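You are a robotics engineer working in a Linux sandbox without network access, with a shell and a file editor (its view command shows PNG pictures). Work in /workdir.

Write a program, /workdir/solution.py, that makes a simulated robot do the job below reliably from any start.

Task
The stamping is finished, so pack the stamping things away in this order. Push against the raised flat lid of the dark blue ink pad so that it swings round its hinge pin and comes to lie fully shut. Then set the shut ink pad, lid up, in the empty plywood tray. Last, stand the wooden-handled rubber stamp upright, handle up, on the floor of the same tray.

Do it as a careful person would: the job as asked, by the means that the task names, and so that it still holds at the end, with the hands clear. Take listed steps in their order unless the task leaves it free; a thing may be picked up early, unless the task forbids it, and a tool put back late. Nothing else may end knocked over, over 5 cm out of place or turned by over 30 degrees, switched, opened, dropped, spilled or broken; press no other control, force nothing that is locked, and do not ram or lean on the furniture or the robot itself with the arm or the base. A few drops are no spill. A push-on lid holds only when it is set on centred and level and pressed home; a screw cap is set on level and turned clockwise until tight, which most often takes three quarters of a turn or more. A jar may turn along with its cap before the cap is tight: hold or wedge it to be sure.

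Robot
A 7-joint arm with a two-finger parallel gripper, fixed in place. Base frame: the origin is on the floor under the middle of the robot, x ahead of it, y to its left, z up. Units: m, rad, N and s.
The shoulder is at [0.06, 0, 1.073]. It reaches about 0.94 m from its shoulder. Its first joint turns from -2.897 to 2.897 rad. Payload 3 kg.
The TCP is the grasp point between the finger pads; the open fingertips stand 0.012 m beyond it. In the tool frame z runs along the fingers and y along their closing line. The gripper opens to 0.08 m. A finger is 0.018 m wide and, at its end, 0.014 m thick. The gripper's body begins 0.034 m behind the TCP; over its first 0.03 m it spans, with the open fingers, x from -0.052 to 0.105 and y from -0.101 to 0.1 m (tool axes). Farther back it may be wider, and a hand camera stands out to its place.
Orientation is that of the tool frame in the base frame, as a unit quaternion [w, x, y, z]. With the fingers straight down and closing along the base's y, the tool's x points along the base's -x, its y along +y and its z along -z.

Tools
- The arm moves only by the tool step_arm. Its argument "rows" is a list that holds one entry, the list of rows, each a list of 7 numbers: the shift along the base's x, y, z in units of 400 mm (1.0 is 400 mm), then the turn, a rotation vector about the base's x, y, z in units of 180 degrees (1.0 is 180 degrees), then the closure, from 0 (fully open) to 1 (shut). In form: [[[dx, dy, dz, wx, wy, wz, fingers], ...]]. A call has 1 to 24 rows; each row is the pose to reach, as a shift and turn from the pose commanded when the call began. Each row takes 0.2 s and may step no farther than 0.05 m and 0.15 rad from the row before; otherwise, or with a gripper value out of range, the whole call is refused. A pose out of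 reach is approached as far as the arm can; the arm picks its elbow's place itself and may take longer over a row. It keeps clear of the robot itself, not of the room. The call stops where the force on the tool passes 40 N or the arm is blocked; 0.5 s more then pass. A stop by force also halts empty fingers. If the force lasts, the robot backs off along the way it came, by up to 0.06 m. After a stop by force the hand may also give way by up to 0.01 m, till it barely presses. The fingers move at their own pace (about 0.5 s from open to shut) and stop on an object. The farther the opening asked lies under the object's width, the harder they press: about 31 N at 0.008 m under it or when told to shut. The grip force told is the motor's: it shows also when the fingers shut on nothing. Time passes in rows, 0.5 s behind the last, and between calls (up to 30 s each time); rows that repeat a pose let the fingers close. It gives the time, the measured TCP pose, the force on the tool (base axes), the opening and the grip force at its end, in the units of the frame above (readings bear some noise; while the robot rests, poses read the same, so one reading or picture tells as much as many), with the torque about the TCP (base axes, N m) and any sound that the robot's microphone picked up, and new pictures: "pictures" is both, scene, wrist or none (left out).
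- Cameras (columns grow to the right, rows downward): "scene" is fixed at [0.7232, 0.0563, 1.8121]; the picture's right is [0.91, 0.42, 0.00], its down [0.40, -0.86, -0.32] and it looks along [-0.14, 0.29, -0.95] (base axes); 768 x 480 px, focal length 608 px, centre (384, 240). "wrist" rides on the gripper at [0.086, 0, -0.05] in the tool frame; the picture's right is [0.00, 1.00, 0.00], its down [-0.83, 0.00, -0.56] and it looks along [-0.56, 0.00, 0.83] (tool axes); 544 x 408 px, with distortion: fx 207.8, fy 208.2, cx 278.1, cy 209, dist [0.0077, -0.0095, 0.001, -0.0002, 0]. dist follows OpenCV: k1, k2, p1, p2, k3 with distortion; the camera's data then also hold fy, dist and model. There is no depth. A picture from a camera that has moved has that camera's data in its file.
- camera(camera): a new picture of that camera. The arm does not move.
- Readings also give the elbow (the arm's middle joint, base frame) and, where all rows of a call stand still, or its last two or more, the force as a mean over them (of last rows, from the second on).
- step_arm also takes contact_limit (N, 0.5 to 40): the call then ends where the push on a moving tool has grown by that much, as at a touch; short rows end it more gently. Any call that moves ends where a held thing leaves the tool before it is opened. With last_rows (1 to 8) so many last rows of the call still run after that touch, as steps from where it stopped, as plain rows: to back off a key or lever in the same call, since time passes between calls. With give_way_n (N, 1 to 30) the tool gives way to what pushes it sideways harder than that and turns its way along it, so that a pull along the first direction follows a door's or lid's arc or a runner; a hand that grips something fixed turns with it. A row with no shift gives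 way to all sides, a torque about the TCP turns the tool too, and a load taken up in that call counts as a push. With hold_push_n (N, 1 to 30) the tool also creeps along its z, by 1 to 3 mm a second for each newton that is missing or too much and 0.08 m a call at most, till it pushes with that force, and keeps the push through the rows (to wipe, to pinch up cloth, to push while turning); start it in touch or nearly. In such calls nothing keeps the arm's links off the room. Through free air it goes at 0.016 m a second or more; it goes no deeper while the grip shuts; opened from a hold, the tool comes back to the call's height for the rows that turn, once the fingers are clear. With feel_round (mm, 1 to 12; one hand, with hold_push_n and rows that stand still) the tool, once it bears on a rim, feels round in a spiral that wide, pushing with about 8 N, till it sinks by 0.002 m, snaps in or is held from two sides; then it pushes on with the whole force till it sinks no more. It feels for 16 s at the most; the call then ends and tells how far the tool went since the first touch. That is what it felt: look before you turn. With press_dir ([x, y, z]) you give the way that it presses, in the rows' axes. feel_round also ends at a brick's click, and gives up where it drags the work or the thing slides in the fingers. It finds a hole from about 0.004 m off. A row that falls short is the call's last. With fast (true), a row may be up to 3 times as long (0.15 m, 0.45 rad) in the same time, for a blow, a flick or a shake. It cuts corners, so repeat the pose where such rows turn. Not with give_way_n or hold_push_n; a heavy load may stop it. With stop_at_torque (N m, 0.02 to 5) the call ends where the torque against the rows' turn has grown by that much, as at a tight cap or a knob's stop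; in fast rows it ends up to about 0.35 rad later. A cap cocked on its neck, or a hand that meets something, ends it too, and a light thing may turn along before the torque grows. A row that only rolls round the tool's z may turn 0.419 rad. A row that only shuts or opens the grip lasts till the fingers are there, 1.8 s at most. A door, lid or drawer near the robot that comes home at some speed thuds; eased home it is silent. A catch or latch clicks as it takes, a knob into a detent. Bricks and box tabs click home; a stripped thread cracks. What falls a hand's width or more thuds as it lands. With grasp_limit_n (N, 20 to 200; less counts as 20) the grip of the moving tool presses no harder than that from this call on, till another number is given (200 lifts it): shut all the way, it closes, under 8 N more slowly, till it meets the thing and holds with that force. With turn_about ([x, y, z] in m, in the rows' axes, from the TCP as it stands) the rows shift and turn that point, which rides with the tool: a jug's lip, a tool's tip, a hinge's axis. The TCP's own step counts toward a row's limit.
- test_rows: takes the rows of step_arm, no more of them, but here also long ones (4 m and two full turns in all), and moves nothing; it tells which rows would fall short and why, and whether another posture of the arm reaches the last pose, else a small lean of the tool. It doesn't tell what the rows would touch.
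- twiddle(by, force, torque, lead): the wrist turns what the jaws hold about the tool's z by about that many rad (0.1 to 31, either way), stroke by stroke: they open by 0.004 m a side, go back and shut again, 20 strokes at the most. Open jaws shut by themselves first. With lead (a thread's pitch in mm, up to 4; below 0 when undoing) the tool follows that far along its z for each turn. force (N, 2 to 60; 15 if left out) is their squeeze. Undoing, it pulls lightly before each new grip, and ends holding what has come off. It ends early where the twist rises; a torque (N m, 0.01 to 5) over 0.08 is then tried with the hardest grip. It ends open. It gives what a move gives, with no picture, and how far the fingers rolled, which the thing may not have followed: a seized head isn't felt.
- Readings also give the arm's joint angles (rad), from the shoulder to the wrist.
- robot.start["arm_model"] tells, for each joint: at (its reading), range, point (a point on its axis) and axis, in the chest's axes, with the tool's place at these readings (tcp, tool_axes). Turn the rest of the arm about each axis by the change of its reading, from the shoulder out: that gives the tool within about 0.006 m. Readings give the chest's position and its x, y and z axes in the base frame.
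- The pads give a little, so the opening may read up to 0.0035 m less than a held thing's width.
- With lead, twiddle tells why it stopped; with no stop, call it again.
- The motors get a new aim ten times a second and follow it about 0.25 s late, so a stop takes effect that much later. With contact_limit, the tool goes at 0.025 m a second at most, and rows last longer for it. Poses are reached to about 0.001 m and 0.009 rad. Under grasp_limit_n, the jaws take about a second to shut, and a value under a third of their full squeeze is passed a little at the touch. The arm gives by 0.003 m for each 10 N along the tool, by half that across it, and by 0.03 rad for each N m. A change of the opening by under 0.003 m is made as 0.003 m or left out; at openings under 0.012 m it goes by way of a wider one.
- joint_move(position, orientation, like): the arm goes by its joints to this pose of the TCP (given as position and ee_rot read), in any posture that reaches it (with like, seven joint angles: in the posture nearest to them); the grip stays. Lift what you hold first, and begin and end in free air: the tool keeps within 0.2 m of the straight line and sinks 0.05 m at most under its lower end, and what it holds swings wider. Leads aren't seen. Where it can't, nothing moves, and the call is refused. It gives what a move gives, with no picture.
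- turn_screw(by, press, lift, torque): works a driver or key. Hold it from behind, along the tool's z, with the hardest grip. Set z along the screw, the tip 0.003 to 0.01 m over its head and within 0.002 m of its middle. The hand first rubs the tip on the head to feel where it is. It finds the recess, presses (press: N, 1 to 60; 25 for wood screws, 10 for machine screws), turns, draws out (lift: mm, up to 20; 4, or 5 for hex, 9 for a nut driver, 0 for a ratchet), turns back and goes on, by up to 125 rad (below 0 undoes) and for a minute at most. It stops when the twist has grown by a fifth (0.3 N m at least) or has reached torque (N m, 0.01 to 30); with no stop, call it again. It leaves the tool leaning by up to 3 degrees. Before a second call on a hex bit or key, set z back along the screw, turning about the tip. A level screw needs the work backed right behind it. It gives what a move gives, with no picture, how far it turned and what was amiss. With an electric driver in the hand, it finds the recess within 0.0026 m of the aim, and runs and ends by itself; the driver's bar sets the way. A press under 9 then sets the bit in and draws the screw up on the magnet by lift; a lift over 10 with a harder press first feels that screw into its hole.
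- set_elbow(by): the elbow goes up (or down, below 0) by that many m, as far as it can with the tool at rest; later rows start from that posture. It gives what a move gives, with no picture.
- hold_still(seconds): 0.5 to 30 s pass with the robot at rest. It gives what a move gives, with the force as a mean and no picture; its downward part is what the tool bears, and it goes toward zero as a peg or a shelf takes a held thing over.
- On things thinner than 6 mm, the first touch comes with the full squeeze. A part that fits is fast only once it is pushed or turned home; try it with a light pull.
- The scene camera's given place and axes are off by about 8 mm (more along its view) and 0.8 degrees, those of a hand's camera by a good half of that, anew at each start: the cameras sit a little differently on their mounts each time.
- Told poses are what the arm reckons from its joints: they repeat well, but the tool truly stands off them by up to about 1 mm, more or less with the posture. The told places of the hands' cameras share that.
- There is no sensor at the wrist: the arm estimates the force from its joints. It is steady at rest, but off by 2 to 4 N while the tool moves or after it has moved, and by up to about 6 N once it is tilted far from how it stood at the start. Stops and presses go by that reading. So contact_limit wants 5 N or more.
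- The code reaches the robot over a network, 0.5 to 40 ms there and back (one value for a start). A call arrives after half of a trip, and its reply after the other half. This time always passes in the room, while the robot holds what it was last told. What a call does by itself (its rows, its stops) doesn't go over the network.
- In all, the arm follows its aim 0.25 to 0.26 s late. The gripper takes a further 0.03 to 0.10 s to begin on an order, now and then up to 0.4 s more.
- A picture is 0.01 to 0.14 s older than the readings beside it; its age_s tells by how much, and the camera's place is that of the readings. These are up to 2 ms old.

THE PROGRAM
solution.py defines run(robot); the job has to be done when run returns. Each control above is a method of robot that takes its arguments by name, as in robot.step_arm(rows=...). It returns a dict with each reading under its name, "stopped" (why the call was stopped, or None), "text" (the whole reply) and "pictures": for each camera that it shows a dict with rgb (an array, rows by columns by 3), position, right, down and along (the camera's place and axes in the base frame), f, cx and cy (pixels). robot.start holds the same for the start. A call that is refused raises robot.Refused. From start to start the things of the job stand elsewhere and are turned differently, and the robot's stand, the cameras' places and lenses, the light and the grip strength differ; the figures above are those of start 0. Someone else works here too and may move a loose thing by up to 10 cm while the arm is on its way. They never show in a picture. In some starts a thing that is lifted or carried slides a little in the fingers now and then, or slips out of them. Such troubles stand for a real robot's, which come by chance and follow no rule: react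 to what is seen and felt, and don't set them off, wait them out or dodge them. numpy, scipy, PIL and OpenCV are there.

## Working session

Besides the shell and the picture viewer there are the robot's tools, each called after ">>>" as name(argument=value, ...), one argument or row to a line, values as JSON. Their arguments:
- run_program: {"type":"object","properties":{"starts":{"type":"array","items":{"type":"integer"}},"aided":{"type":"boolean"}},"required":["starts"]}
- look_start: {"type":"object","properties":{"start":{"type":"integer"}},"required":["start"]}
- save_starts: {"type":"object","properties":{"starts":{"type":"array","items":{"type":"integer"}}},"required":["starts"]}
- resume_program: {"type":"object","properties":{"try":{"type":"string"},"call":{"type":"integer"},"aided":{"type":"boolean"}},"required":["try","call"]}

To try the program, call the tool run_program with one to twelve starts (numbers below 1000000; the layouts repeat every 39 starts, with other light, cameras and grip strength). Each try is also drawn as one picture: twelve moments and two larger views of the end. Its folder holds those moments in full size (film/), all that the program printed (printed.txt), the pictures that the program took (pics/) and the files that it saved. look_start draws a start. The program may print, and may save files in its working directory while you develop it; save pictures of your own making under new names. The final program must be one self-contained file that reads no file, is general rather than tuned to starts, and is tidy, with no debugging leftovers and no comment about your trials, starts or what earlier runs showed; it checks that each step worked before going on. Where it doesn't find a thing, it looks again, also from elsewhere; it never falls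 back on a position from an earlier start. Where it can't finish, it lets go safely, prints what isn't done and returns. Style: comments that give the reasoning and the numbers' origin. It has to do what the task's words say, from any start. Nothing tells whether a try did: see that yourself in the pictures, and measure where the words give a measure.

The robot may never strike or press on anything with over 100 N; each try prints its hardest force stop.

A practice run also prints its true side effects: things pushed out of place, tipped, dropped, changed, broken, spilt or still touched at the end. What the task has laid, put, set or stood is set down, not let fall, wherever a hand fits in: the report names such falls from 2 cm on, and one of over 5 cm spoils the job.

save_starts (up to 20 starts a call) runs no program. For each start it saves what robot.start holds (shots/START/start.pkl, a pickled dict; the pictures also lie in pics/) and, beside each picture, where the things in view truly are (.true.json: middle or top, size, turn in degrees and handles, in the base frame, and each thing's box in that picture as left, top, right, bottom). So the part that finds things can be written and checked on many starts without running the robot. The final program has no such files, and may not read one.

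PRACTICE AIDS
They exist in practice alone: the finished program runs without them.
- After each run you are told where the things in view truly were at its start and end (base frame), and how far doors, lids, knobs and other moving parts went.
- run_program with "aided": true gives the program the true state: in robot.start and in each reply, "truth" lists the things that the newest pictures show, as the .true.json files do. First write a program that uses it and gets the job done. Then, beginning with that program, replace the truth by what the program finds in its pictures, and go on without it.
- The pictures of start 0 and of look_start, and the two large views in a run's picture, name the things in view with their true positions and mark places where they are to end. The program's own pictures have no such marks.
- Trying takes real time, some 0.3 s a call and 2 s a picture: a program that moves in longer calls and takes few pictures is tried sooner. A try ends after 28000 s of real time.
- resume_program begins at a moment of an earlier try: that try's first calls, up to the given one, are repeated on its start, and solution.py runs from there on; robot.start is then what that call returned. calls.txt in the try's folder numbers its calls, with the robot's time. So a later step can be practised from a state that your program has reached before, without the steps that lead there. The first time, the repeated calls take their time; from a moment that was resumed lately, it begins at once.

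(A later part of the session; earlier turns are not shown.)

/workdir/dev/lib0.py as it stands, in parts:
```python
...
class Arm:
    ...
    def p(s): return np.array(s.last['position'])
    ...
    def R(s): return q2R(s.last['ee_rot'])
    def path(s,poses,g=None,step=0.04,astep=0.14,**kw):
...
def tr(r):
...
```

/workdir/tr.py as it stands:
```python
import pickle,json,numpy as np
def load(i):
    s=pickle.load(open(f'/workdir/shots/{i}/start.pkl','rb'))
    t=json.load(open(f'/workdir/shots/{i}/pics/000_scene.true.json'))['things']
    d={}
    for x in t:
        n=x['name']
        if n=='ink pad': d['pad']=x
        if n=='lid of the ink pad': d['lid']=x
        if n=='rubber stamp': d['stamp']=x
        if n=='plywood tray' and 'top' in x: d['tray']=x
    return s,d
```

```bash
cd /workdir/runs; cat > ../dev/sh.py <<'E'
import pickle,sys
sys.path.insert(0,'/workdir/dev')
from lib0 import tr
for d in sys.argv[1:]:
    print(d)
    for tag,cam,r,l in pickle.load(open(d+'/log.pkl','rb'))[:12]:
        t=tr(r); g=lambda n,k:t.get(n,{}).get(k)
        print(' t',l['t'],l['position'],l['width'],l['finger_force'],'pad',g('pad','centre'),g('pad','tilt'),'lid',g('lid','now'),'st',g('stamp','tilt'),'tray',g('tray','top'))
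E
python3 ../dev/sh.py 004_start53 004_start77 004_start46 004_start92 | cut -c1-150
```

```text
004_start53
 t 2.1 [0.7219, 0.1483, 0.9507] 0.08 0.0 pad [0.722, 0.148, 0.767] 0 lid 105.0 st 0 tray [0.409, 0.469, 0.765]
 t 3.4 [0.794, 0.1268, 0.8814] 0.0 30.0 pad [0.722, 0.148, 0.767] 0 lid 105.0 st 0 tray [0.409, 0.469, 0.765]
 t 10.9 [0.7026, 0.1539, 0.8677] 0.08 0.0 pad [0.718, 0.149, 0.767] 0 lid -0.0 st 0 tray [0.409, 0.469, 0.765]
 t 13.8 [0.7179, 0.1487, 0.8601] 0.08 0.1 pad [0.718, 0.149, 0.767] 0 lid -0.0 st 0 tray [0.409, 0.469, 0.765]
 t 18.3 [0.7182, 0.1489, 0.7746] 0.0745 42.1 pad [0.718, 0.149, 0.767] 0 lid 0.0 st 0 tray [0.409, 0.469, 0.765]
 t 19.2 [0.7184, 0.1487, 0.8107] 0.0745 42.1 pad [0.718, 0.149, 0.803] 0 lid 0.0 st 0 tray [0.409, 0.469, 0.765]
 t 21.2 [0.6196, 0.2423, 0.8103] 0.0745 42.2 pad [0.62, 0.242, 0.803] 0 lid 0.0 st 80 tray [0.409, 0.469, 0.765]
 t 23.1 [0.5209, 0.3369, 0.811] 0.0745 41.6 pad [0.521, 0.337, 0.804] 0 lid 0.0 st 90 tray [0.409, 0.469, 0.765]
 t 25.1 [0.4203, 0.4319, 0.8106] 0.0743 40.9 pad [0.42, 0.432, 0.801] 3 lid 5.6 st 90 tray [0.409, 0.469, 0.765]
 t 30.4 [0.4213, 0.4307, 0.9035] 0.08 0.0 pad [0.421, 0.431, 0.772] 0 lid 4.3 st 90 tray [0.409, 0.469, 0.765]
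 t 33.1 [0.6149, 0.3285, 0.9003] 0.08 0.0 pad [0.421, 0.431, 0.772] 0 lid 4.3 st 90 tray [0.409, 0.469, 0.765]
 t 36.7 [0.6154, 0.3284, 0.8159] 0.0 32.9 pad [0.421, 0.431, 0.772] 0 lid 4.3 st 90 tray [0.409, 0.469, 0.765]
004_start77
 t 1.7 [0.7179, 0.2061, 0.9503] 0.0799 0.0 pad [0.718, 0.206, 0.767] 0 lid 105.0 st 0 tray [0.165, 0.622, 0.765]
 t 2.9 [0.7921, 0.1888, 0.882] 0.0 20.2 pad [0.718, 0.206, 0.767] 0 lid 105.0 st 0 tray [0.165, 0.622, 0.765]
 t 10.3 [0.6998, 0.2103, 0.8685] 0.0796 0.0 pad [0.716, 0.206, 0.767] 0 lid -0.0 st 0 tray [0.165, 0.622, 0.765]
 t 13.2 [0.7163, 0.2059, 0.8601] 0.0796 0.0 pad [0.716, 0.206, 0.767] 0 lid -0.0 st 0 tray [0.165, 0.622, 0.765]
 t 17.6 [0.7163, 0.2053, 0.7745] 0.0749 24.1 pad [0.717, 0.206, 0.767] 0 lid 0.0 st 0 tray [0.165, 0.622, 0.765]
 t 18.5 [0.7164, 0.2057, 0.8101] 0.0749 25.2 pad [0.716, 0.206, 0.803] 0 lid 0.0 st 0 tray [0.165, 0.622, 0.765]
 t 21.4 [0.5251, 0.333, 0.8107] 0.0749 24.5 pad [0.526, 0.333, 0.803] 0 lid 0.0 st 90 tray [0.165, 0.622, 0.765]
 t 24.3 [0.3328, 0.4622, 0.8099] 0.0745 24.6 pad [0.334, 0.462, 0.798] 3 lid 4.6 st 90 tray [0.165, 0.622, 0.765]
 t 27.2 [0.1419, 0.5894, 0.8104] 0.0745 24.5 pad [0.143, 0.589, 0.799] 3 lid 4.6 st 90 tray [0.165, 0.622, 0.765]
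 t 32.2 [0.1416, 0.5891, 0.9046] 0.0799 0.0 pad [0.143, 0.591, 0.772] 0 lid 3.7 st 90 tray [0.165, 0.622, 0.765]
 t 35.0 [0.4901, 0.3721, 0.9008] 0.0799 0.1 pad [0.143, 0.591, 0.772] 0 lid 3.7 st 90 tray [0.165, 0.622, 0.765]
 t 38.3 [0.4901, 0.3719, 0.8163] 0.0 19.8 pad [0.143, 0.591, 0.772] 0 lid 3.7 st 90 tray [0.165, 0.622, 0.765]
004_start46
 t 3.3 [0.7857, 0.0674, 0.9497] 0.08 0.1 pad [0.786, 0.068, 0.767] 0 lid 105.0 st 0 tray [0.411, 0.559, 0.765]
 t 4.5 [0.8601, 0.0512, 0.8827] 0.0 27.1 pad [0.786, 0.068, 0.767] 0 lid 105.0 st 0 tray [0.411, 0.559, 0.765]
 t 12.2 [0.7672, 0.0721, 0.8679] 0.08 0.1 pad [0.784, 0.069, 0.767] 0 lid -0.0 st 0 tray [0.411, 0.559, 0.765]
 t 15.3 [0.7836, 0.0689, 0.8605] 0.08 0.1 pad [0.784, 0.069, 0.767] 0 lid -0.0 st 0 tray [0.411, 0.559, 0.765]
 t 19.8 [0.7843, 0.0685, 0.7744] 0.0746 35.2 pad [0.785, 0.069, 0.767] 0 lid -0.0 st 0 tray [0.411, 0.559, 0.765]
 t 20.7 [0.7837, 0.0682, 0.8106] 0.0746 35.0 pad [0.784, 0.069, 0.803] 0 lid 0.0 st 0 tray [0.411, 0.559, 0.765]
 t 23.4 [0.6487, 0.2243, 0.8105] 0.0745 34.4 pad [0.65, 0.225, 0.801] 2 lid 3.0 st 0 tray [0.411, 0.559, 0.765]
 t 26.2 [0.5145, 0.3796, 0.8108] 0.0745 34.7 pad [0.516, 0.38, 0.802] 2 lid 3.0 st 16 tray [0.411, 0.559, 0.765]
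 t 28.9 [0.3785, 0.5352, 0.8116] 0.0745 34.8 pad [0.38, 0.536, 0.802] 2 lid 3.0 st 17 tray [0.363, 0.676, 0.765]
 t 34.0 [0.3232, 0.6723, 0.9269] 0.08 0.2 pad [0.315, 0.635, 0.777] 18 lid -0.0 st 59 tray [0.345, 0.755, 0.765]
 t 35.1 [0.2824, 0.7158, 0.9006] 0.08 0.0 pad [0.315, 0.635, 0.777] 18 lid -0.0 st 59 tray [0.345, 0.755, 0.765]
 t 38.6 [0.2817, 0.715, 0.8152] 0.0 26.9 pad [0.313, 0.616, 0.767] 0 lid -0.0 st 90 tray [0.345, 0.755, 0.765]
004_start92
 t 2.3 [0.7209, 0.1481, 0.9505] 0.08 0.1 pad [0.721, 0.148, 0.767] 0 lid 105.0 st 0 tray [0.409, 0.469, 0.765]
 t 3.6 [0.7943, 0.1268, 0.8811] 0.0 35.1 pad [0.721, 0.148, 0.767] 0 lid 105.0 st 0 tray [0.409, 0.469, 0.765]
 t 11.1 [0.7023, 0.1528, 0.8679] 0.0798 0.0 pad [0.719, 0.149, 0.767] 0 lid -0.0 st 0 tray [0.409, 0.469, 0.765]
 t 14.0 [0.7195, 0.1489, 0.8604] 0.0798 0.0 pad [0.719, 0.149, 0.767] 0 lid -0.0 st 0 tray [0.409, 0.469, 0.765]
 t 18.5 [0.7185, 0.149, 0.7741] 0.0747 45.2 pad [0.719, 0.149, 0.767] 0 lid 0.0 st 0 tray [0.409, 0.469, 0.765]
 t 19.2 [0.7185, 0.1489, 0.8102] 0.0756 0.1 pad [0.721, 0.148, 0.771] 4 lid 19.2 st 0 tray [0.409, 0.469, 0.765]
 t 20.0 [0.7105, 0.1564, 0.8105] 0.0 35.0 pad [0.721, 0.148, 0.767] 0 lid 13.2 st 0 tray [0.409, 0.469, 0.765]
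 t 21.1 [0.7104, 0.1566, 0.9104] 0.0798 0.1 pad [0.721, 0.148, 0.767] 0 lid 13.2 st 0 tray [0.409, 0.469, 0.765]
```

```bash
cd /workdir; cat > dev/col.py <<'E'
import sys; sys.path.insert(0,'/workdir')
from tr import *
import cv2
def chroma(rgb):
    L=np.log(cv2.GaussianBlur(rgb.astype(np.float32),(0,0),0.7)+8)
    u=L[...,2]-L[...,0]; v=L[...,1]-(L[...,0]+L[...,2])/2; y=L.mean(2)
    m=(abs(u)<0.2)&(abs(v)<0.1)&(y>np.log(70))&(y<np.log(245))
    return u-np.median(u[m]),v-np.median(v[m]),np.exp(y-np.median(y[m])),(np.median(u[m]),np.median(v[m]),np.exp(np.median(y[m])))
def pr(p,P):
    d=np.array(P)-p['position']; z=d@p['along']; return int(round(p['cx']+p['f']*(d@p['right'])/z)),int(round(p['cy']+p['f']*(d@p['down'])/z))
pts=[]
can=np.full((700,1400,3),255,np.uint8)
for i in range(40):
    s,d=load(i); p=s['pictures']['scene']; u,v,y,wb=chroma(p['rgb'])
    if i%4==0: print(i,np.round(wb,2))
    m=np.zeros(u.shape,int)
    for k,n in enumerate(['pad','lid','stamp']):
        b=d[n]['box']; m[b[1]:b[3],b[0]:b[2]]=1
    for mm,ox,N in((m==1,0,1500),(m==0,700,4000)):
        idx=np.argwhere(mm&(abs(u)>0.1)); idx=idx[np.random.choice(len(idx),N)]
        for a,b in idx:
            X=int(350+u[a,b]*220); Y=int(350-v[a,b]*600)
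            if 0<=X<700 and 0<=Y<700: can[Y,X+ox]=p['rgb'][a,b,::-1]
for ox in(0,700):
    for t in np.arange(-1.5,1.6,.5): cv2.line(can,(int(ox+350+t*220),0),(int(ox+350+t*220),700),(200,200,200)); cv2.putText(can,'%.1f'%t,(int(ox+350+t*220),690),0,.4,0)
    for t in np.arange(-.5,.6,.1): cv2.line(can,(ox,int(350-t*600)),(ox+700,int(350-t*600)),(200,200,200)); cv2.putText(can,'%.1f'%t,(ox,int(350-t*600)),0,.4,0)
L=pickle.load(open('runs/003_start14/log.pkl','rb'))
def crop(k,x,y,w,h): return cv2.resize(L[k][2]['pictures']['wrist']['rgb'][y:y+h,x:x+w,::-1],(350,420),interpolation=cv2.INTER_CUBIC)
row=np.hstack([crop(24,215,185,125,150),crop(26,225,275,105,126),crop(24,130,255,100,120),crop(18,190,160,60,72)])
cv2.imwrite('z.png',np.vstack([can,row]))
E
python3 dev/col.py
```

```text
0 [-6.0000e-02  1.0000e-02  1.8646e+02]
4 [ 2.000e-02 -1.000e-02  1.782e+02]
8 [-1.0000e-02  0.0000e+00  1.9821e+02]
12 [ 3.000e-02 -1.000e-02  1.705e+02]
16 [ 2.0000e-02 -1.0000e-02  1.7193e+02]
20 [-6.0000e-02  2.0000e-02  1.9661e+02]
24 [-1.300e-01  1.000e-02  1.792e+02]
28 [-5.0000e-02  2.0000e-02  1.5718e+02]
32 [  0.     0.   194.04]
36 [-1.0000e-02  1.0000e-02  1.6793e+02]
```

View /workdir/z.png

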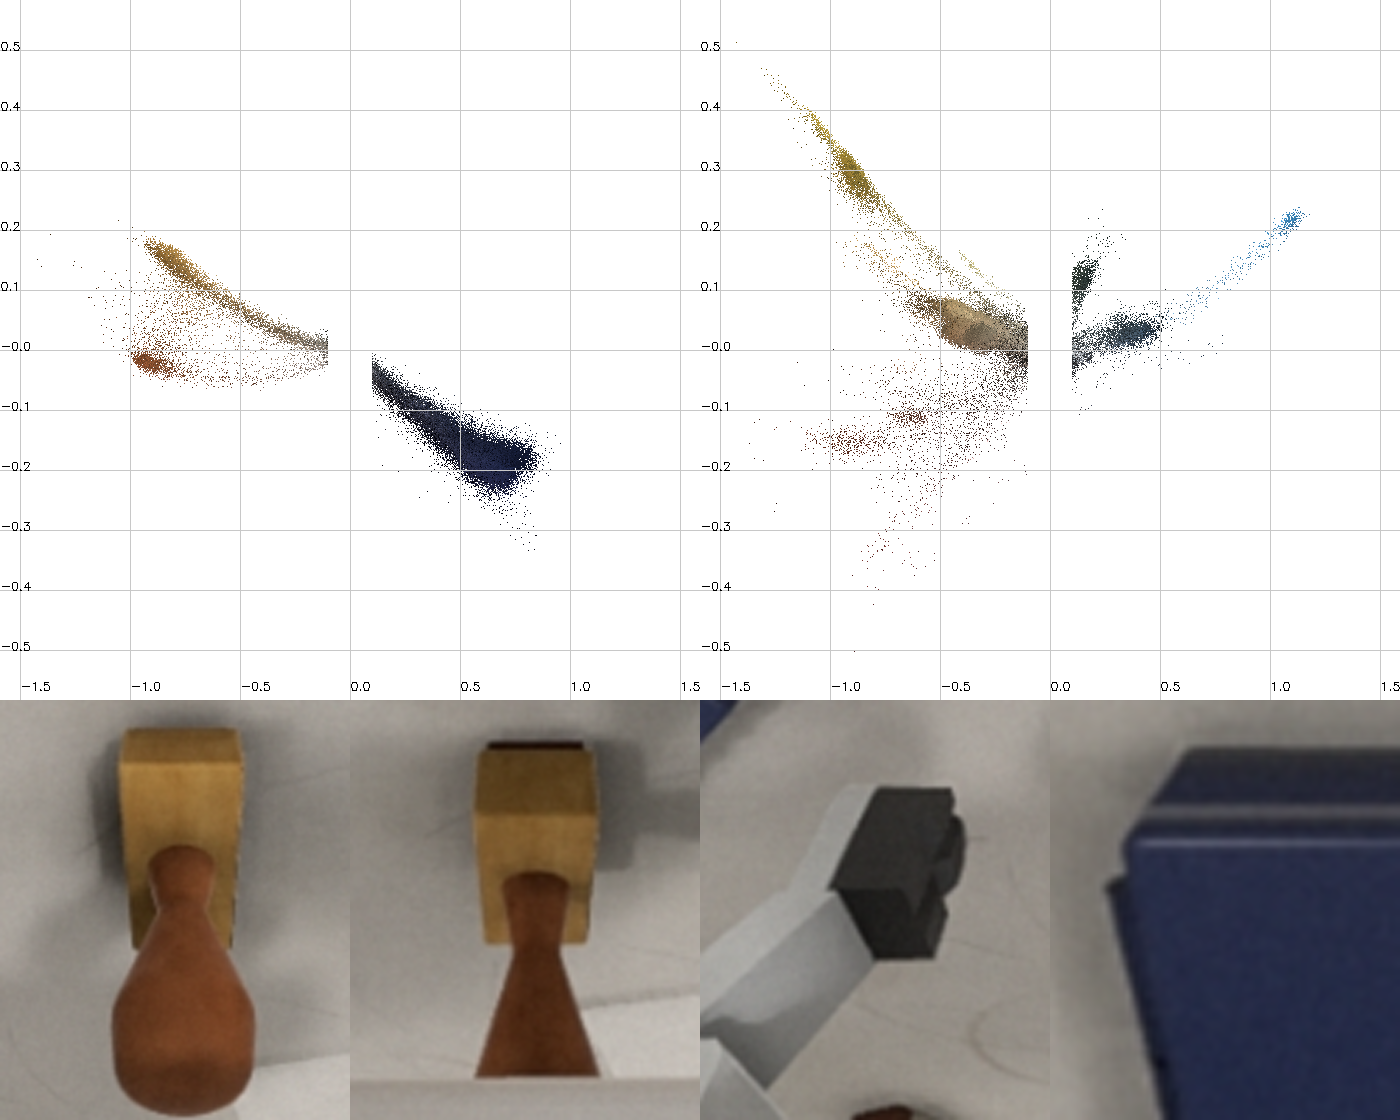

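```bash
cd /workdir; cat > dev/p0_head.py <<'E'
"""Shut the ink pad, set it in the plywood tray, and stand the rubber stamp beside it.

The three things are found by colour and located by fitting their known shapes to their
outlines: roughly in the scene camera, then to about a millimetre in the wrist camera.
Every step starts with a fresh look and is followed by one, so a thing that was moved, or
that slid or fell from the fingers, is dealt with from wherever it then lies.
Units are m, rad and N, in the base frame unless said otherwise.
"""
import heapq

import cv2
import numpy as np
from scipy.spatial.transform import Rotation

UP = np.array([0.0, 0.0, 1.0])
SHOULDER = np.array([0.06, 0.0, 1.073])
BENCH_Z = 0.76                      # height of the bench top


class Trouble(Exception):
    """A step cannot be done as things lie now."""


def unit(angle):
    return np.array([np.cos(angle), np.sin(angle), 0.0])


def bearing(vector):
    return np.arctan2(vector[1], vector[0])


def wrap(angle):
    return (angle + np.pi) % (2 * np.pi) - np.pi


def spin(axis, angle):
    """Rotation matrix about coordinate axis 0, 1 or 2."""
    i, j = (axis + 1) % 3, (axis + 2) % 3
    m = np.eye(3)
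    m[i, i] = m[j, j] = np.cos(angle)
    m[j, i], m[i, j] = np.sin(angle), -np.sin(angle)
    return m


def turn(vector):
    return Rotation.from_rotvec(vector).as_matrix()


def at_height(point, z):
    return np.array([point[0], point[1], z])


def apart(a, b):
    """Horizontal distance."""
    return np.hypot(a[0] - b[0], a[1] - b[1])


def box(xs, ys, zs):
    return np.array([[x, y, z] for x in xs for y in ys for z in zs], float)


def lathe(profile, sides=16):
    angles = np.arange(sides) * 2 * np.pi / sides
    return np.array([[r * np.cos(a), r * np.sin(a), z] for z, r in profile for a in angles])

E
cat > dev/p1_shapes.py <<'E'

# ---------------------------------------------------------------------------- the things
# A pose is [x, y, z, yaw, pitch, roll, lid angle] of a frame in the middle of a thing's
# underside, with x along its long side. Shapes are convex parts, each with its colour.

X, Y, Z, YAW, PITCH, ROLL, LID = range(7)

PAD_HALF = np.array([0.055, 0.038])     # with the hinge pin, which is on the +y side
PAD_TOP = 0.0175                        # shut
PIVOT = np.array([0.0, 0.0355, 0.012])
PAD_BASE = box((-0.055, 0.055), (-0.038, 0.032), (0, 0.014))
PAD_PIN = box((-0.05, 0.05), (0.032, 0.038), (0.0105, 0.0135))
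PAD_LID = box((-0.055, 0.055), (-0.038, 0.032), (0.014, PAD_TOP))

TRAY_HALF = np.array([0.11, 0.065])
TRAY_WALL, TRAY_FLOOR, TRAY_TOP = 0.006, 0.005, 0.022
TRAY_BOX = box((-0.11, 0.11), (-0.065, 0.065), (0, TRAY_TOP))

STAMP_HALF = np.array([0.029, 0.013])
STAMP_TOP = 0.07
STAMP_BLOCK = box((-0.029, 0.029), (-0.013, 0.013), (0.003, 0.021))
STAMP_NECK = lathe([(0.021, 0.0075), (0.033, 0.005)])
STAMP_KNOB = lathe([(0.033, 0.005), (0.055, 0.0125), (0.064, 0.0125), (STAMP_TOP, 0.007)])


def axes(pose):
    return spin(2, pose[YAW]) @ spin(1, pose[PITCH]) @ spin(0, pose[ROLL])


def to_world(pose, points):
    return np.asarray(points) @ axes(pose).T + pose[:3]


def to_local(pose, points):
    return (np.asarray(points) - pose[:3]) @ axes(pose)


def make_pose(origin, rotation, lid=0.0):
    return np.r_[origin, Rotation.from_matrix(rotation).as_euler("ZYX"), lid]


def tilt(pose):
    return np.arccos(np.clip(axes(pose)[2, 2], -1, 1))


def swung(points, lid):
    """Points of the shut lid, turned open about the hinge pin (pad frame)."""
    return (np.asarray(points) - PIVOT) @ spin(0, -lid).T + PIVOT


def shape(name, pose):
    if name == "pad":
        parts = [(PAD_BASE, "blue"), (PAD_PIN, "blue"), (swung(PAD_LID, pose[LID]), "blue")]
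    elif name == "tray":
        parts = [(TRAY_BOX, "wood")]
    else:
        parts = [(STAMP_BLOCK, "ochre"), (STAMP_NECK, "russet"), (STAMP_KNOB, "russet")]
    rotation = axes(pose)
    return [(points @ rotation.T + pose[:3], colour) for points, colour in parts]


def vertices(name, pose):
    return np.vstack([points for points, _ in shape(name, pose)])

E
cat > dev/p2_vision.py <<'E'

# ------------------------------------------------------------------------------ pictures

def ramp(value, low, high):
    return np.clip((value - low) / (high - low), 0, 1).astype(np.float32)


def fill(image, points, value=1):
    """Paint the convex hull of 2-D points, to a sixteenth of a pixel."""
    corners = np.round(np.clip(points, -2e4, 2e4) * 16).astype(np.int32)
    cv2.fillConvexPoly(image, cv2.convexHull(corners), value, shift=4)


def disc(radius):
    return cv2.getStructuringElement(cv2.MORPH_ELLIPSE, (2 * radius + 1,) * 2)


def sample(image, pixels):
    pixels = pixels.astype(np.float32)
    return cv2.remap(image, pixels[..., 0], pixels[..., 1], cv2.INTER_LINEAR)


class View:
    """A picture with its camera, its colour classes and the mask of what the robot hides."""

    def __init__(self, picture, robot_parts, mount=None):
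        self.rgb = np.asarray(picture["rgb"], np.float32)
        self.told_position = np.asarray(picture["position"], float)
        self.told_axes = Rotation.from_matrix(np.column_stack(
            [picture["right"], picture["down"], picture["along"]])).as_matrix()
        self.focal = np.array([picture["f"], picture.get("fy", picture["f"])])
        self.centre = np.array([picture["cx"], picture["cy"]]) - 0.5
        self.dist = picture.get("dist", np.zeros(5))
        self.set_mount(np.zeros(6) if mount is None else mount)
        self.classify()
        self.clear = np.ones(self.rgb.shape[:2], np.float32)
        for part in robot_parts:
            fill(self.clear, self.project(part), 0)
        self.clear[:2] = self.clear[-2:] = self.clear[:, :2] = self.clear[:, -2:] = 0

    def set_mount(self, mount):
        """Correct the told camera pose by a shift and a turn in the camera's own axes."""
        self.position = self.told_position + self.told_axes @ mount[:3]
        self.axes = self.told_axes @ turn(mount[3:])

    def classify(self):
        # Log colour ratios do not change with shade; the grey bench gives the white balance.
        log = np.log(cv2.GaussianBlur(self.rgb, (0, 0), 0.7) + 8)
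        blue = log[..., 2] - log[..., 0]
        green = log[..., 1] - (log[..., 0] + log[..., 2]) / 2
        light = log.mean(2)
        neutral = (abs(blue) < 0.2) & (abs(green) < 0.1) & (light > np.log(70))
        if neutral.any():
            blue, green, light = (c - np.median(c[neutral]) for c in (blue, green, light))
        light = np.exp(light)
        # In (blue, green) the pad is at (0.6, -0.2), the stamp's handle at (-0.9, 0), its
        # block at (-0.8, 0.15), the tray at (-0.5, 0.08) and the floor at (-0.4, 0.03).
        hue = green / np.maximum(abs(blue), 0.05)
        strong = ramp(-blue, 0.45, 0.65)
        self.colour = {
            "blue": ramp(blue, 0.08, 0.25) * ramp(-hue, 0.05, 0.18),
            "wood": ramp(-blue, 0.15, 0.3) * ramp(hue, 0.0, 0.06) * ramp(-hue, -0.3, -0.23),
            "ochre": strong * ramp(hue, 0.06, 0.12) * ramp(-hue, -0.29, -0.23),
            "russet": strong * ramp(hue, -0.12, -0.07) * ramp(-hue, -0.12, -0.06),
            "grey": ramp(-np.hypot(blue, 2 * green), -0.22, -0.14) * ramp(light, 0.25, 0.4),
        }
        # What sets each thing off from its surroundings; the pad's rim is nearly black.
        self.relief = {
            "pad": np.clip(ramp(blue, 0.0, 0.4) + 0.7 * ramp(-light, -0.45, -0.25)
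                           * ramp(blue, -0.15, 0.0), 0, 1),
            "tray": ramp(-blue, 0.05, 0.45),
            "stamp": ramp(-blue, 0.15, 0.85),
        }

    def project(self, points):
        local = (points - self.position) @ self.axes
        depth = np.maximum(local[..., 2], 0.005)
        x, y = local[..., 0] / depth, local[..., 1] / depth
        k1, k2, p1, p2, k3 = self.dist
        r2 = np.minimum(x * x + y * y, 3.0)     # the lens model holds within the picture only
        gain = 1 + r2 * (k1 + r2 * (k2 + r2 * k3)) + 2 * np.clip(p1 * y + p2 * x, -0.01, 0.01)
        return np.stack([x * gain + p2 * r2, y * gain + p1 * r2], -1) * self.focal + self.centre

    def cast(self, points, z):
        """Where points appear on the plane at height z, as seen from this camera."""
        rays = points - self.position
        return self.position[:2] + rays[:, :2] * (z - self.position[2]) / np.minimum(
            rays[:, 2:], -0.01)


class Grid:
    """A square raster on a level plane."""

    def __init__(self, middle, half, cell, z):
        self.cell, self.z = cell, z
        self.size = 2 * int(round(half / cell)) + 1
        self.corner = np.asarray(middle[:2], float) - cell * (self.size // 2)
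        steps = np.arange(self.size) * cell
        x, y = np.meshgrid(self.corner[0] + steps, self.corner[1] + steps)
        self.points = np.dstack([x, y, np.full_like(x, z)])

    def index(self, points):
        return (np.asarray(points)[..., :2] - self.corner) / self.cell

    def blank(self):
        return np.zeros((self.size, self.size), np.float32)

    def top_view(self, view):
        """The colour classes of a picture laid onto this raster, and where they are known."""
        pixels = view.project(self.points)
        seen = sample(view.clear, pixels)
        return {name: sample(c, pixels) * seen for name, c in view.colour.items()}, seen

    def read(self, raster, points):
        cells = np.clip(np.round(self.index(points)).astype(int), 0, self.size - 1)
        return raster[cells[..., 1], cells[..., 0]]


def outline(view, parts):
    """Points about every 3 px along the visible outline of a set of convex parts.

    Each is given as two vertex numbers and a fraction, with its pixel and outward normal.
    """
    pixels = view.project(np.vstack([points for points, _ in parts]))
    hulls, first = [], 0
    for points, _ in parts:
        own = np.arange(first, first + len(points))
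        hulls.append(own[cv2.convexHull(pixels[own].astype(np.float32),
                                        returnPoints=False).ravel()])
        first += len(points)
    sides = []
    for hull in hulls:
        along = np.roll(pixels[hull], -1, 0) - pixels[hull]
        length = np.maximum(np.linalg.norm(along, axis=1), 1e-6)
        sides.append((length, np.c_[along[:, 1], -along[:, 0]] / length[:, None]))
    rows = []
    for k, (hull, (length, normal)) in enumerate(zip(hulls, sides)):
        ends = np.cumsum(length)
        run = np.linspace(0, ends[-1], int(np.clip(ends[-1] / 3, 12, 160)), endpoint=False)
        side = np.searchsorted(ends, run, side="right")
        part = 1 - (ends[side] - run) / length[side]
        a, b = hull[side], np.roll(hull, -1)[side]
        at = pixels[a] + part[:, None] * (pixels[b] - pixels[a])
        keep = np.ones(len(at), bool)
        for m, (other, (_, other_normal)) in enumerate(zip(hulls, sides)):
            if m != k:
                probe = (at + 1.5 * normal[side])[:, None] - pixels[other]
                keep &= (probe * other_normal).sum(2).max(1) > 1.0
        rows.append(np.c_[a, b, part, normal[side]][keep])
    rows = np.vstack(rows)
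    return rows[:, 0].astype(int), rows[:, 1].astype(int), rows[:, 2:3], rows[:, 3:]


def find_edges(view, name, pixels, normals, reach):
    """The distance along each normal to the thing's edge, whether one was found, and
    whether that stretch of the outline is in view at all."""
    steps = np.arange(-reach - 4, reach + 4.1, 0.5)
    line = pixels[:, None] + steps[:, None] * normals[:, None]
    clear = sample(view.clear, line)
    total = np.cumsum(sample(view.relief[name], line), 1)
    at = np.arange(8, len(steps) - 8)
    drop = (total[:, at - 1] - total[:, at - 7] - total[:, at + 6] + total[:, at]) / 6
    drop *= np.minimum(clear[:, at - 5], clear[:, at + 5]) > 0.99
    best = at[np.argmax(drop * (1 - 0.4 * (steps[at] / reach) ** 2), 1)]
    rows = np.arange(len(pixels))
    # The edge is where the colour changes fastest from the thing's to its background's.
    near = sample(view.rgb, line)[rows[:, None], best[:, None] + np.arange(-6, 7)]
    change = near[:, -2:].mean(1) - near[:, :2].mean(1)
    slope = np.maximum(((near[:, 2:] - near[:, :-2]) * change[:, None]).sum(2), 0)
    weight = np.maximum(slope - 0.5 * slope.max(1, keepdims=True), 0) + 1e-9
    offset = steps[best] + weight @ np.arange(-2.5, 2.6, 0.5) / weight.sum(1)
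    return offset, drop[rows, best - 8] > 0.25, clear[:, len(steps) // 2] > 0.99


MOUNT_SPREAD = np.r_[[0.004] * 3, [0.008] * 3]      # stated error of the wrist camera's pose


def fit(name, pose, spread, views, reaches=(12, 7, 4, 3, 2), mount=None):
    """Fit a thing's outline to the edges in some views.

    spread says how far each pose number may be from its first guess (0 holds it). With a
    mount, the wrist camera's pose error is fitted too. Returns the pose, the share of the
    visible outline that lies on edges, and the mount.
    """
    state = np.r_[pose, np.zeros(6) if mount is None else mount]
    prior = np.r_[pose, np.zeros(6)]
    spread = np.r_[spread, MOUNT_SPREAD * (mount is not None)]
    free = np.flatnonzero(spread)

    def predict(values, chosen):
        points = vertices(name, values[:7])
        result = []
        for view, (a, b, part, _) in zip(views, chosen):
            if mount is not None:
                view.set_mount(values[7:])
            result.append(view.project(points[a] + part * (points[b] - points[a])))
        return result

    for reach in reaches:
        chosen = [outline(view, shape(name, state[:7])) for view in views]
        pixels = predict(state, chosen)
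        edges = [find_edges(v, name, p, c[3], reach) for v, p, c in zip(views, pixels, chosen)]
        offset, found, visible = (np.concatenate(column) for column in zip(*edges))
        normals, start = np.vstack([c[3] for c in chosen]), np.vstack(pixels)
        slopes = np.column_stack([
            ((np.vstack(predict(state + 1e-5 * np.eye(13)[k], chosen)) - start)
             * normals).sum(1) / 1e-5 for k in free])
        step = np.zeros(len(free))
        for scale in (reach, reach / 2, reach / 4, reach / 4):
            miss = offset - slopes @ step
            # Neighbouring edge points share their errors, so each counts as good to 2 px.
            weight = found / (1 + (miss / scale) ** 2) ** 2 / 2.0 ** 2
            step = np.linalg.solve(
                slopes.T * weight @ slopes + np.diag(spread[free] ** -2.0),
                slopes.T @ (weight * offset) + (prior - state)[free] / spread[free] ** 2)
        state[free] += step
    predict(state, chosen)
    on_edge = found & visible & (abs(offset - slopes @ step) < 1.3)
    return state[:7], on_edge.sum() / max(visible.sum(), 0.5 * len(visible)), state[7:]

E
cat > dev/mod.py <<'E'
import glob,pickle,sys
sys.path.insert(0,'/workdir')
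exec(''.join(open(f).read() for f in sorted(glob.glob('/workdir/dev/p[0-9]_*.py'))))
np.set_printoptions(precision=4,suppress=True,linewidth=160)
def draw(view,items,scale=1):
    im=view.rgb[:,:,::-1].astype(np.uint8).copy(); im[view.clear<.5]//=2
    im=cv2.resize(im,None,fx=scale,fy=scale,interpolation=cv2.INTER_CUBIC)
    for n,p in items:
        for pts,_ in shape(n,p):
            h=cv2.convexHull((((view.project(pts)+.5)*scale-.5)*16).astype(np.int32)); cv2.polylines(im,[h],True,(0,255,0),1,cv2.LINE_AA,4)
    return im
def truepose(T):
    d={}
    for x in T:
        n=x['name']
        if n=='ink pad': d['pad']=x
        if n=='lid of the ink pad': d['lid']=x
        if n=='rubber stamp': d['stamp']=x
        if n=='plywood tray' and 'top' in x: d['tray']=x
    o={}
    if 'pad' in d and 'lid' in d:
        ax=d['lid']['axis']; y=np.radians(d['pad']['yaw']); c=np.array(d['pad']['centre'])
        if (np.array(d['lid']['pivot'])-c)@unit(y+np.pi/2)<0: y+=np.pi
        o['pad']=np.r_[c-UP*0.007,y,0,0,np.radians(d['lid']['now'])]
    if 'stamp' in d: o['stamp']=np.r_[np.array(d['stamp']['centre'])-UP*0.035,np.radians(d['stamp']['yaw']),0,0,0]
    if 'tray' in d: o['tray']=np.r_[np.array(d['tray']['top'])-UP*0.005,np.radians(d['tray']['yaw']),0,0,0]
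    return o
def fing(l):
    q=l['ee_rot'];R=Rotation.from_quat([q[1],q[2],q[3],q[0]]).as_matrix();p=np.array(l['position']);w=l['width']/2
    P=[]
    for s in(1,-1):
        P.append(box((-.012,.012),(s*(w-.003),s*(w+.017)),(-.012,.015)))
        P.append(np.vstack([box((-.012,.012),(s*w,s*(w+.018)),(-.008,)),box((-.013,.015),(s*(w+.003),s*(w+.033)),(-.04,))]))
    P.append(box((-.05,.022),(-.11,.11),(-.034,-.06)))
    return [x@R.T+p for x in P]
E
cat > dev/shp.py <<'E'
exec(open('/workdir/dev/mod.py').read())
from scipy.optimize import least_squares
L=pickle.load(open('runs/003_start14/log.pkl','rb'))
V={k:View(r['pictures']['wrist'],fing(l)) for k,(t,c,r,l) in enumerate(L) if c=='wrist'}
T={k:truepose(L[k][2]['truth']) for k in V}
groups=[('pad',[0,1,2]),('pad',[15,17,18]),('pad',[22,23,24,26]),('stamp',[0,22,23,24,26]),('tray',[27,28,29,30])]
names='bx by0 by1 bz py pz pinx piny pinr lx ly0 ly1 lz0 lz1 tx ty tz sx sy sz0 sz1 r0 z1 r1 z2 r2 z3 r3 r4'.split()
s0=np.array([.055,-.038,.032,.014,.0355,.012,.05,.038,.0015,.055,-.038,.032,.014,.0175,.11,.065,.022,.029,.013,.003,.021,.0075,.033,.005,.055,.0125,.064,.0125,.007])
def setshape(s):
    global PAD_BASE,PAD_PIN,PAD_LID,PIVOT,TRAY_BOX,STAMP_BLOCK,STAMP_NECK,STAMP_KNOB
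    bx,by0,by1,bz,py,pz,pinx,piny,pinr,lx,ly0,ly1,lz0,lz1,tx,ty,tz,sx,sy,sz0,sz1,r0,z1,r1,z2,r2,z3,r3,r4=s
    PAD_BASE=box((-bx,bx),(by0,by1),(0,bz));PIVOT=np.array([0,py,pz]);PAD_PIN=box((-pinx,pinx),(.032,piny),(pz-pinr,pz+pinr));PAD_LID=box((-lx,lx),(ly0,ly1),(lz0,lz1))
    TRAY_BOX=box((-tx,tx),(-ty,ty),(0,tz));STAMP_BLOCK=box((-sx,sx),(-sy,sy),(sz0,sz1));STAMP_NECK=lathe([(sz1,r0),(z1,r1)]);STAMP_KNOB=lathe([(z1,r1),(z2,r2),(z3,r3),(.07,r4)])
P0=[T[g[0]][n] for n,g in groups]
x=np.r_[s0,np.zeros(6),np.zeros(3*len(groups))]; x0=x.copy(); ns=len(s0)
sig=np.r_[[.002]*ns,MOUNT_SPREAD,[.0007,.0007,.01]*len(groups)]; sig[[1,4,5]]=.0002
def poses(x):
    o=[]
    for k,p in enumerate(P0):
        p=p.copy(); p[[0,1,3]]+=x[ns+6+3*k:ns+9+3*k]; o.append(p)
    return o
def apply(x):
    setshape(x[:ns])
    for v in V.values(): v.set_mount(x[ns:ns+6])
for reach in(10,6,4,3,2,2):
    apply(x); M=[]
    for gi,((n,g),p) in enumerate(zip(groups,poses(x))):
        for k in g:
            a,b,t,nr=outline(V[k],shape(n,p)); W=vertices(n,p); px=V[k].project(W[a]+t*(W[b]-W[a])); off,f,vis=find_edges(V[k],n,px,nr,reach)
            M.append((gi,n,k,a[f],b[f],t[f],nr[f],(px+off[:,None]*nr)[f]))
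    def res(x,sep=False):
        apply(x); ps=poses(x); r=[]
        for gi,n,k,a,b,t,nr,e in M:
            W=vertices(n,ps[gi]); r.append(((V[k].project(W[a]+t*(W[b]-W[a]))-e)*nr).sum(1))
        if sep: return r
        r=np.concatenate(r); c=reach/4
        return np.r_[np.sign(r)*c*np.sqrt(np.log1p((r/c)**2)),(x-x0)/sig]
    x=least_squares(res,x,x_scale=sig,max_nfev=8).x
print({n:round(float(v),4) for n,v in zip(names,x)}); print(x[ns:ns+6]); print(x[ns+6:].reshape(-1,3))
print([(m[1],m[2],len(r),round(float(np.median(abs(r))),2)) for m,r in zip(M,res(x,True)) if len(r)])
ps=poses(x)
cv2.imwrite('z.png',np.vstack([np.hstack([draw(V[2],[('pad',ps[0])],2)[200:700,150:850],draw(V[18],[('pad',ps[1])],2)[300:800,150:850]]),np.hstack([draw(V[24],[('stamp',ps[3]),('pad',ps[2])],2)[300:800,50:750],draw(V[29],[('tray',ps[4])],2)[200:700,200:900]])]))
E
python3 dev/shp.py
```

```text
{'bx': 0.0543, 'by0': -0.0376, 'by1': 0.0329, 'bz': 0.012, 'py': 0.0352, 'pz': 0.012, 'pinx': 0.0484, 'piny': 0.037, 'pinr': 0.001, 'lx': 0.0546, 'ly0': -0.0377, 'ly1': 0.033, 'lz0': 0.0124, 'lz1': 0.0169, 'tx': 0.1089, 'ty': 0.0637, 'tz': 0.0219, 'sx': 0.0281, 'sy': 0.0127, 'sz0': 0.0022, 'sz1': 0.0187, 'r0': 0.0073, 'z1': 0.032, 'r1': 0.005, 'z2': 0.056, 'r2': 0.0128, 'z3': 0.0665, 'r3': 0.0109, 'r4': 0.0051}
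[ 0.0008 -0.0042 -0.011  -0.0004 -0.0077  0.0081]
[[-0.0003 -0.0007 -0.0073]
 [ 0.0003 -0.0005  0.01  ]
 [ 0.0007 -0.0006  0.0077]
 [-0.0005 -0.0009  0.0002]
 [-0.0003 -0.0024  0.0026]]
[('pad', 0, 145, 0.17), ('pad', 1, 197, 0.12), ('pad', 2, 174, 0.15), ('pad', 15, 161, 0.13), ('pad', 17, 138, 0.12), ('pad', 18, 169, 0.15), ('pad', 22, 169, 0.32), ('pad', 23, 134, 0.6), ('pad', 24, 106, 0.09), ('pad', 26, 62, 0.12), ('stamp', 0, 82, 0.28), ('stamp', 22, 63, 0.44), ('stamp', 23, 89, 0.28), ('stamp', 24, 116, 0.22), ('stamp', 26, 80, 0.23), ('tray', 27, 159, 0.76), ('tray', 28, 147, 0.26), ('tray', 29, 155, 0.34), ('tray', 30, 126, 0.38)]
```

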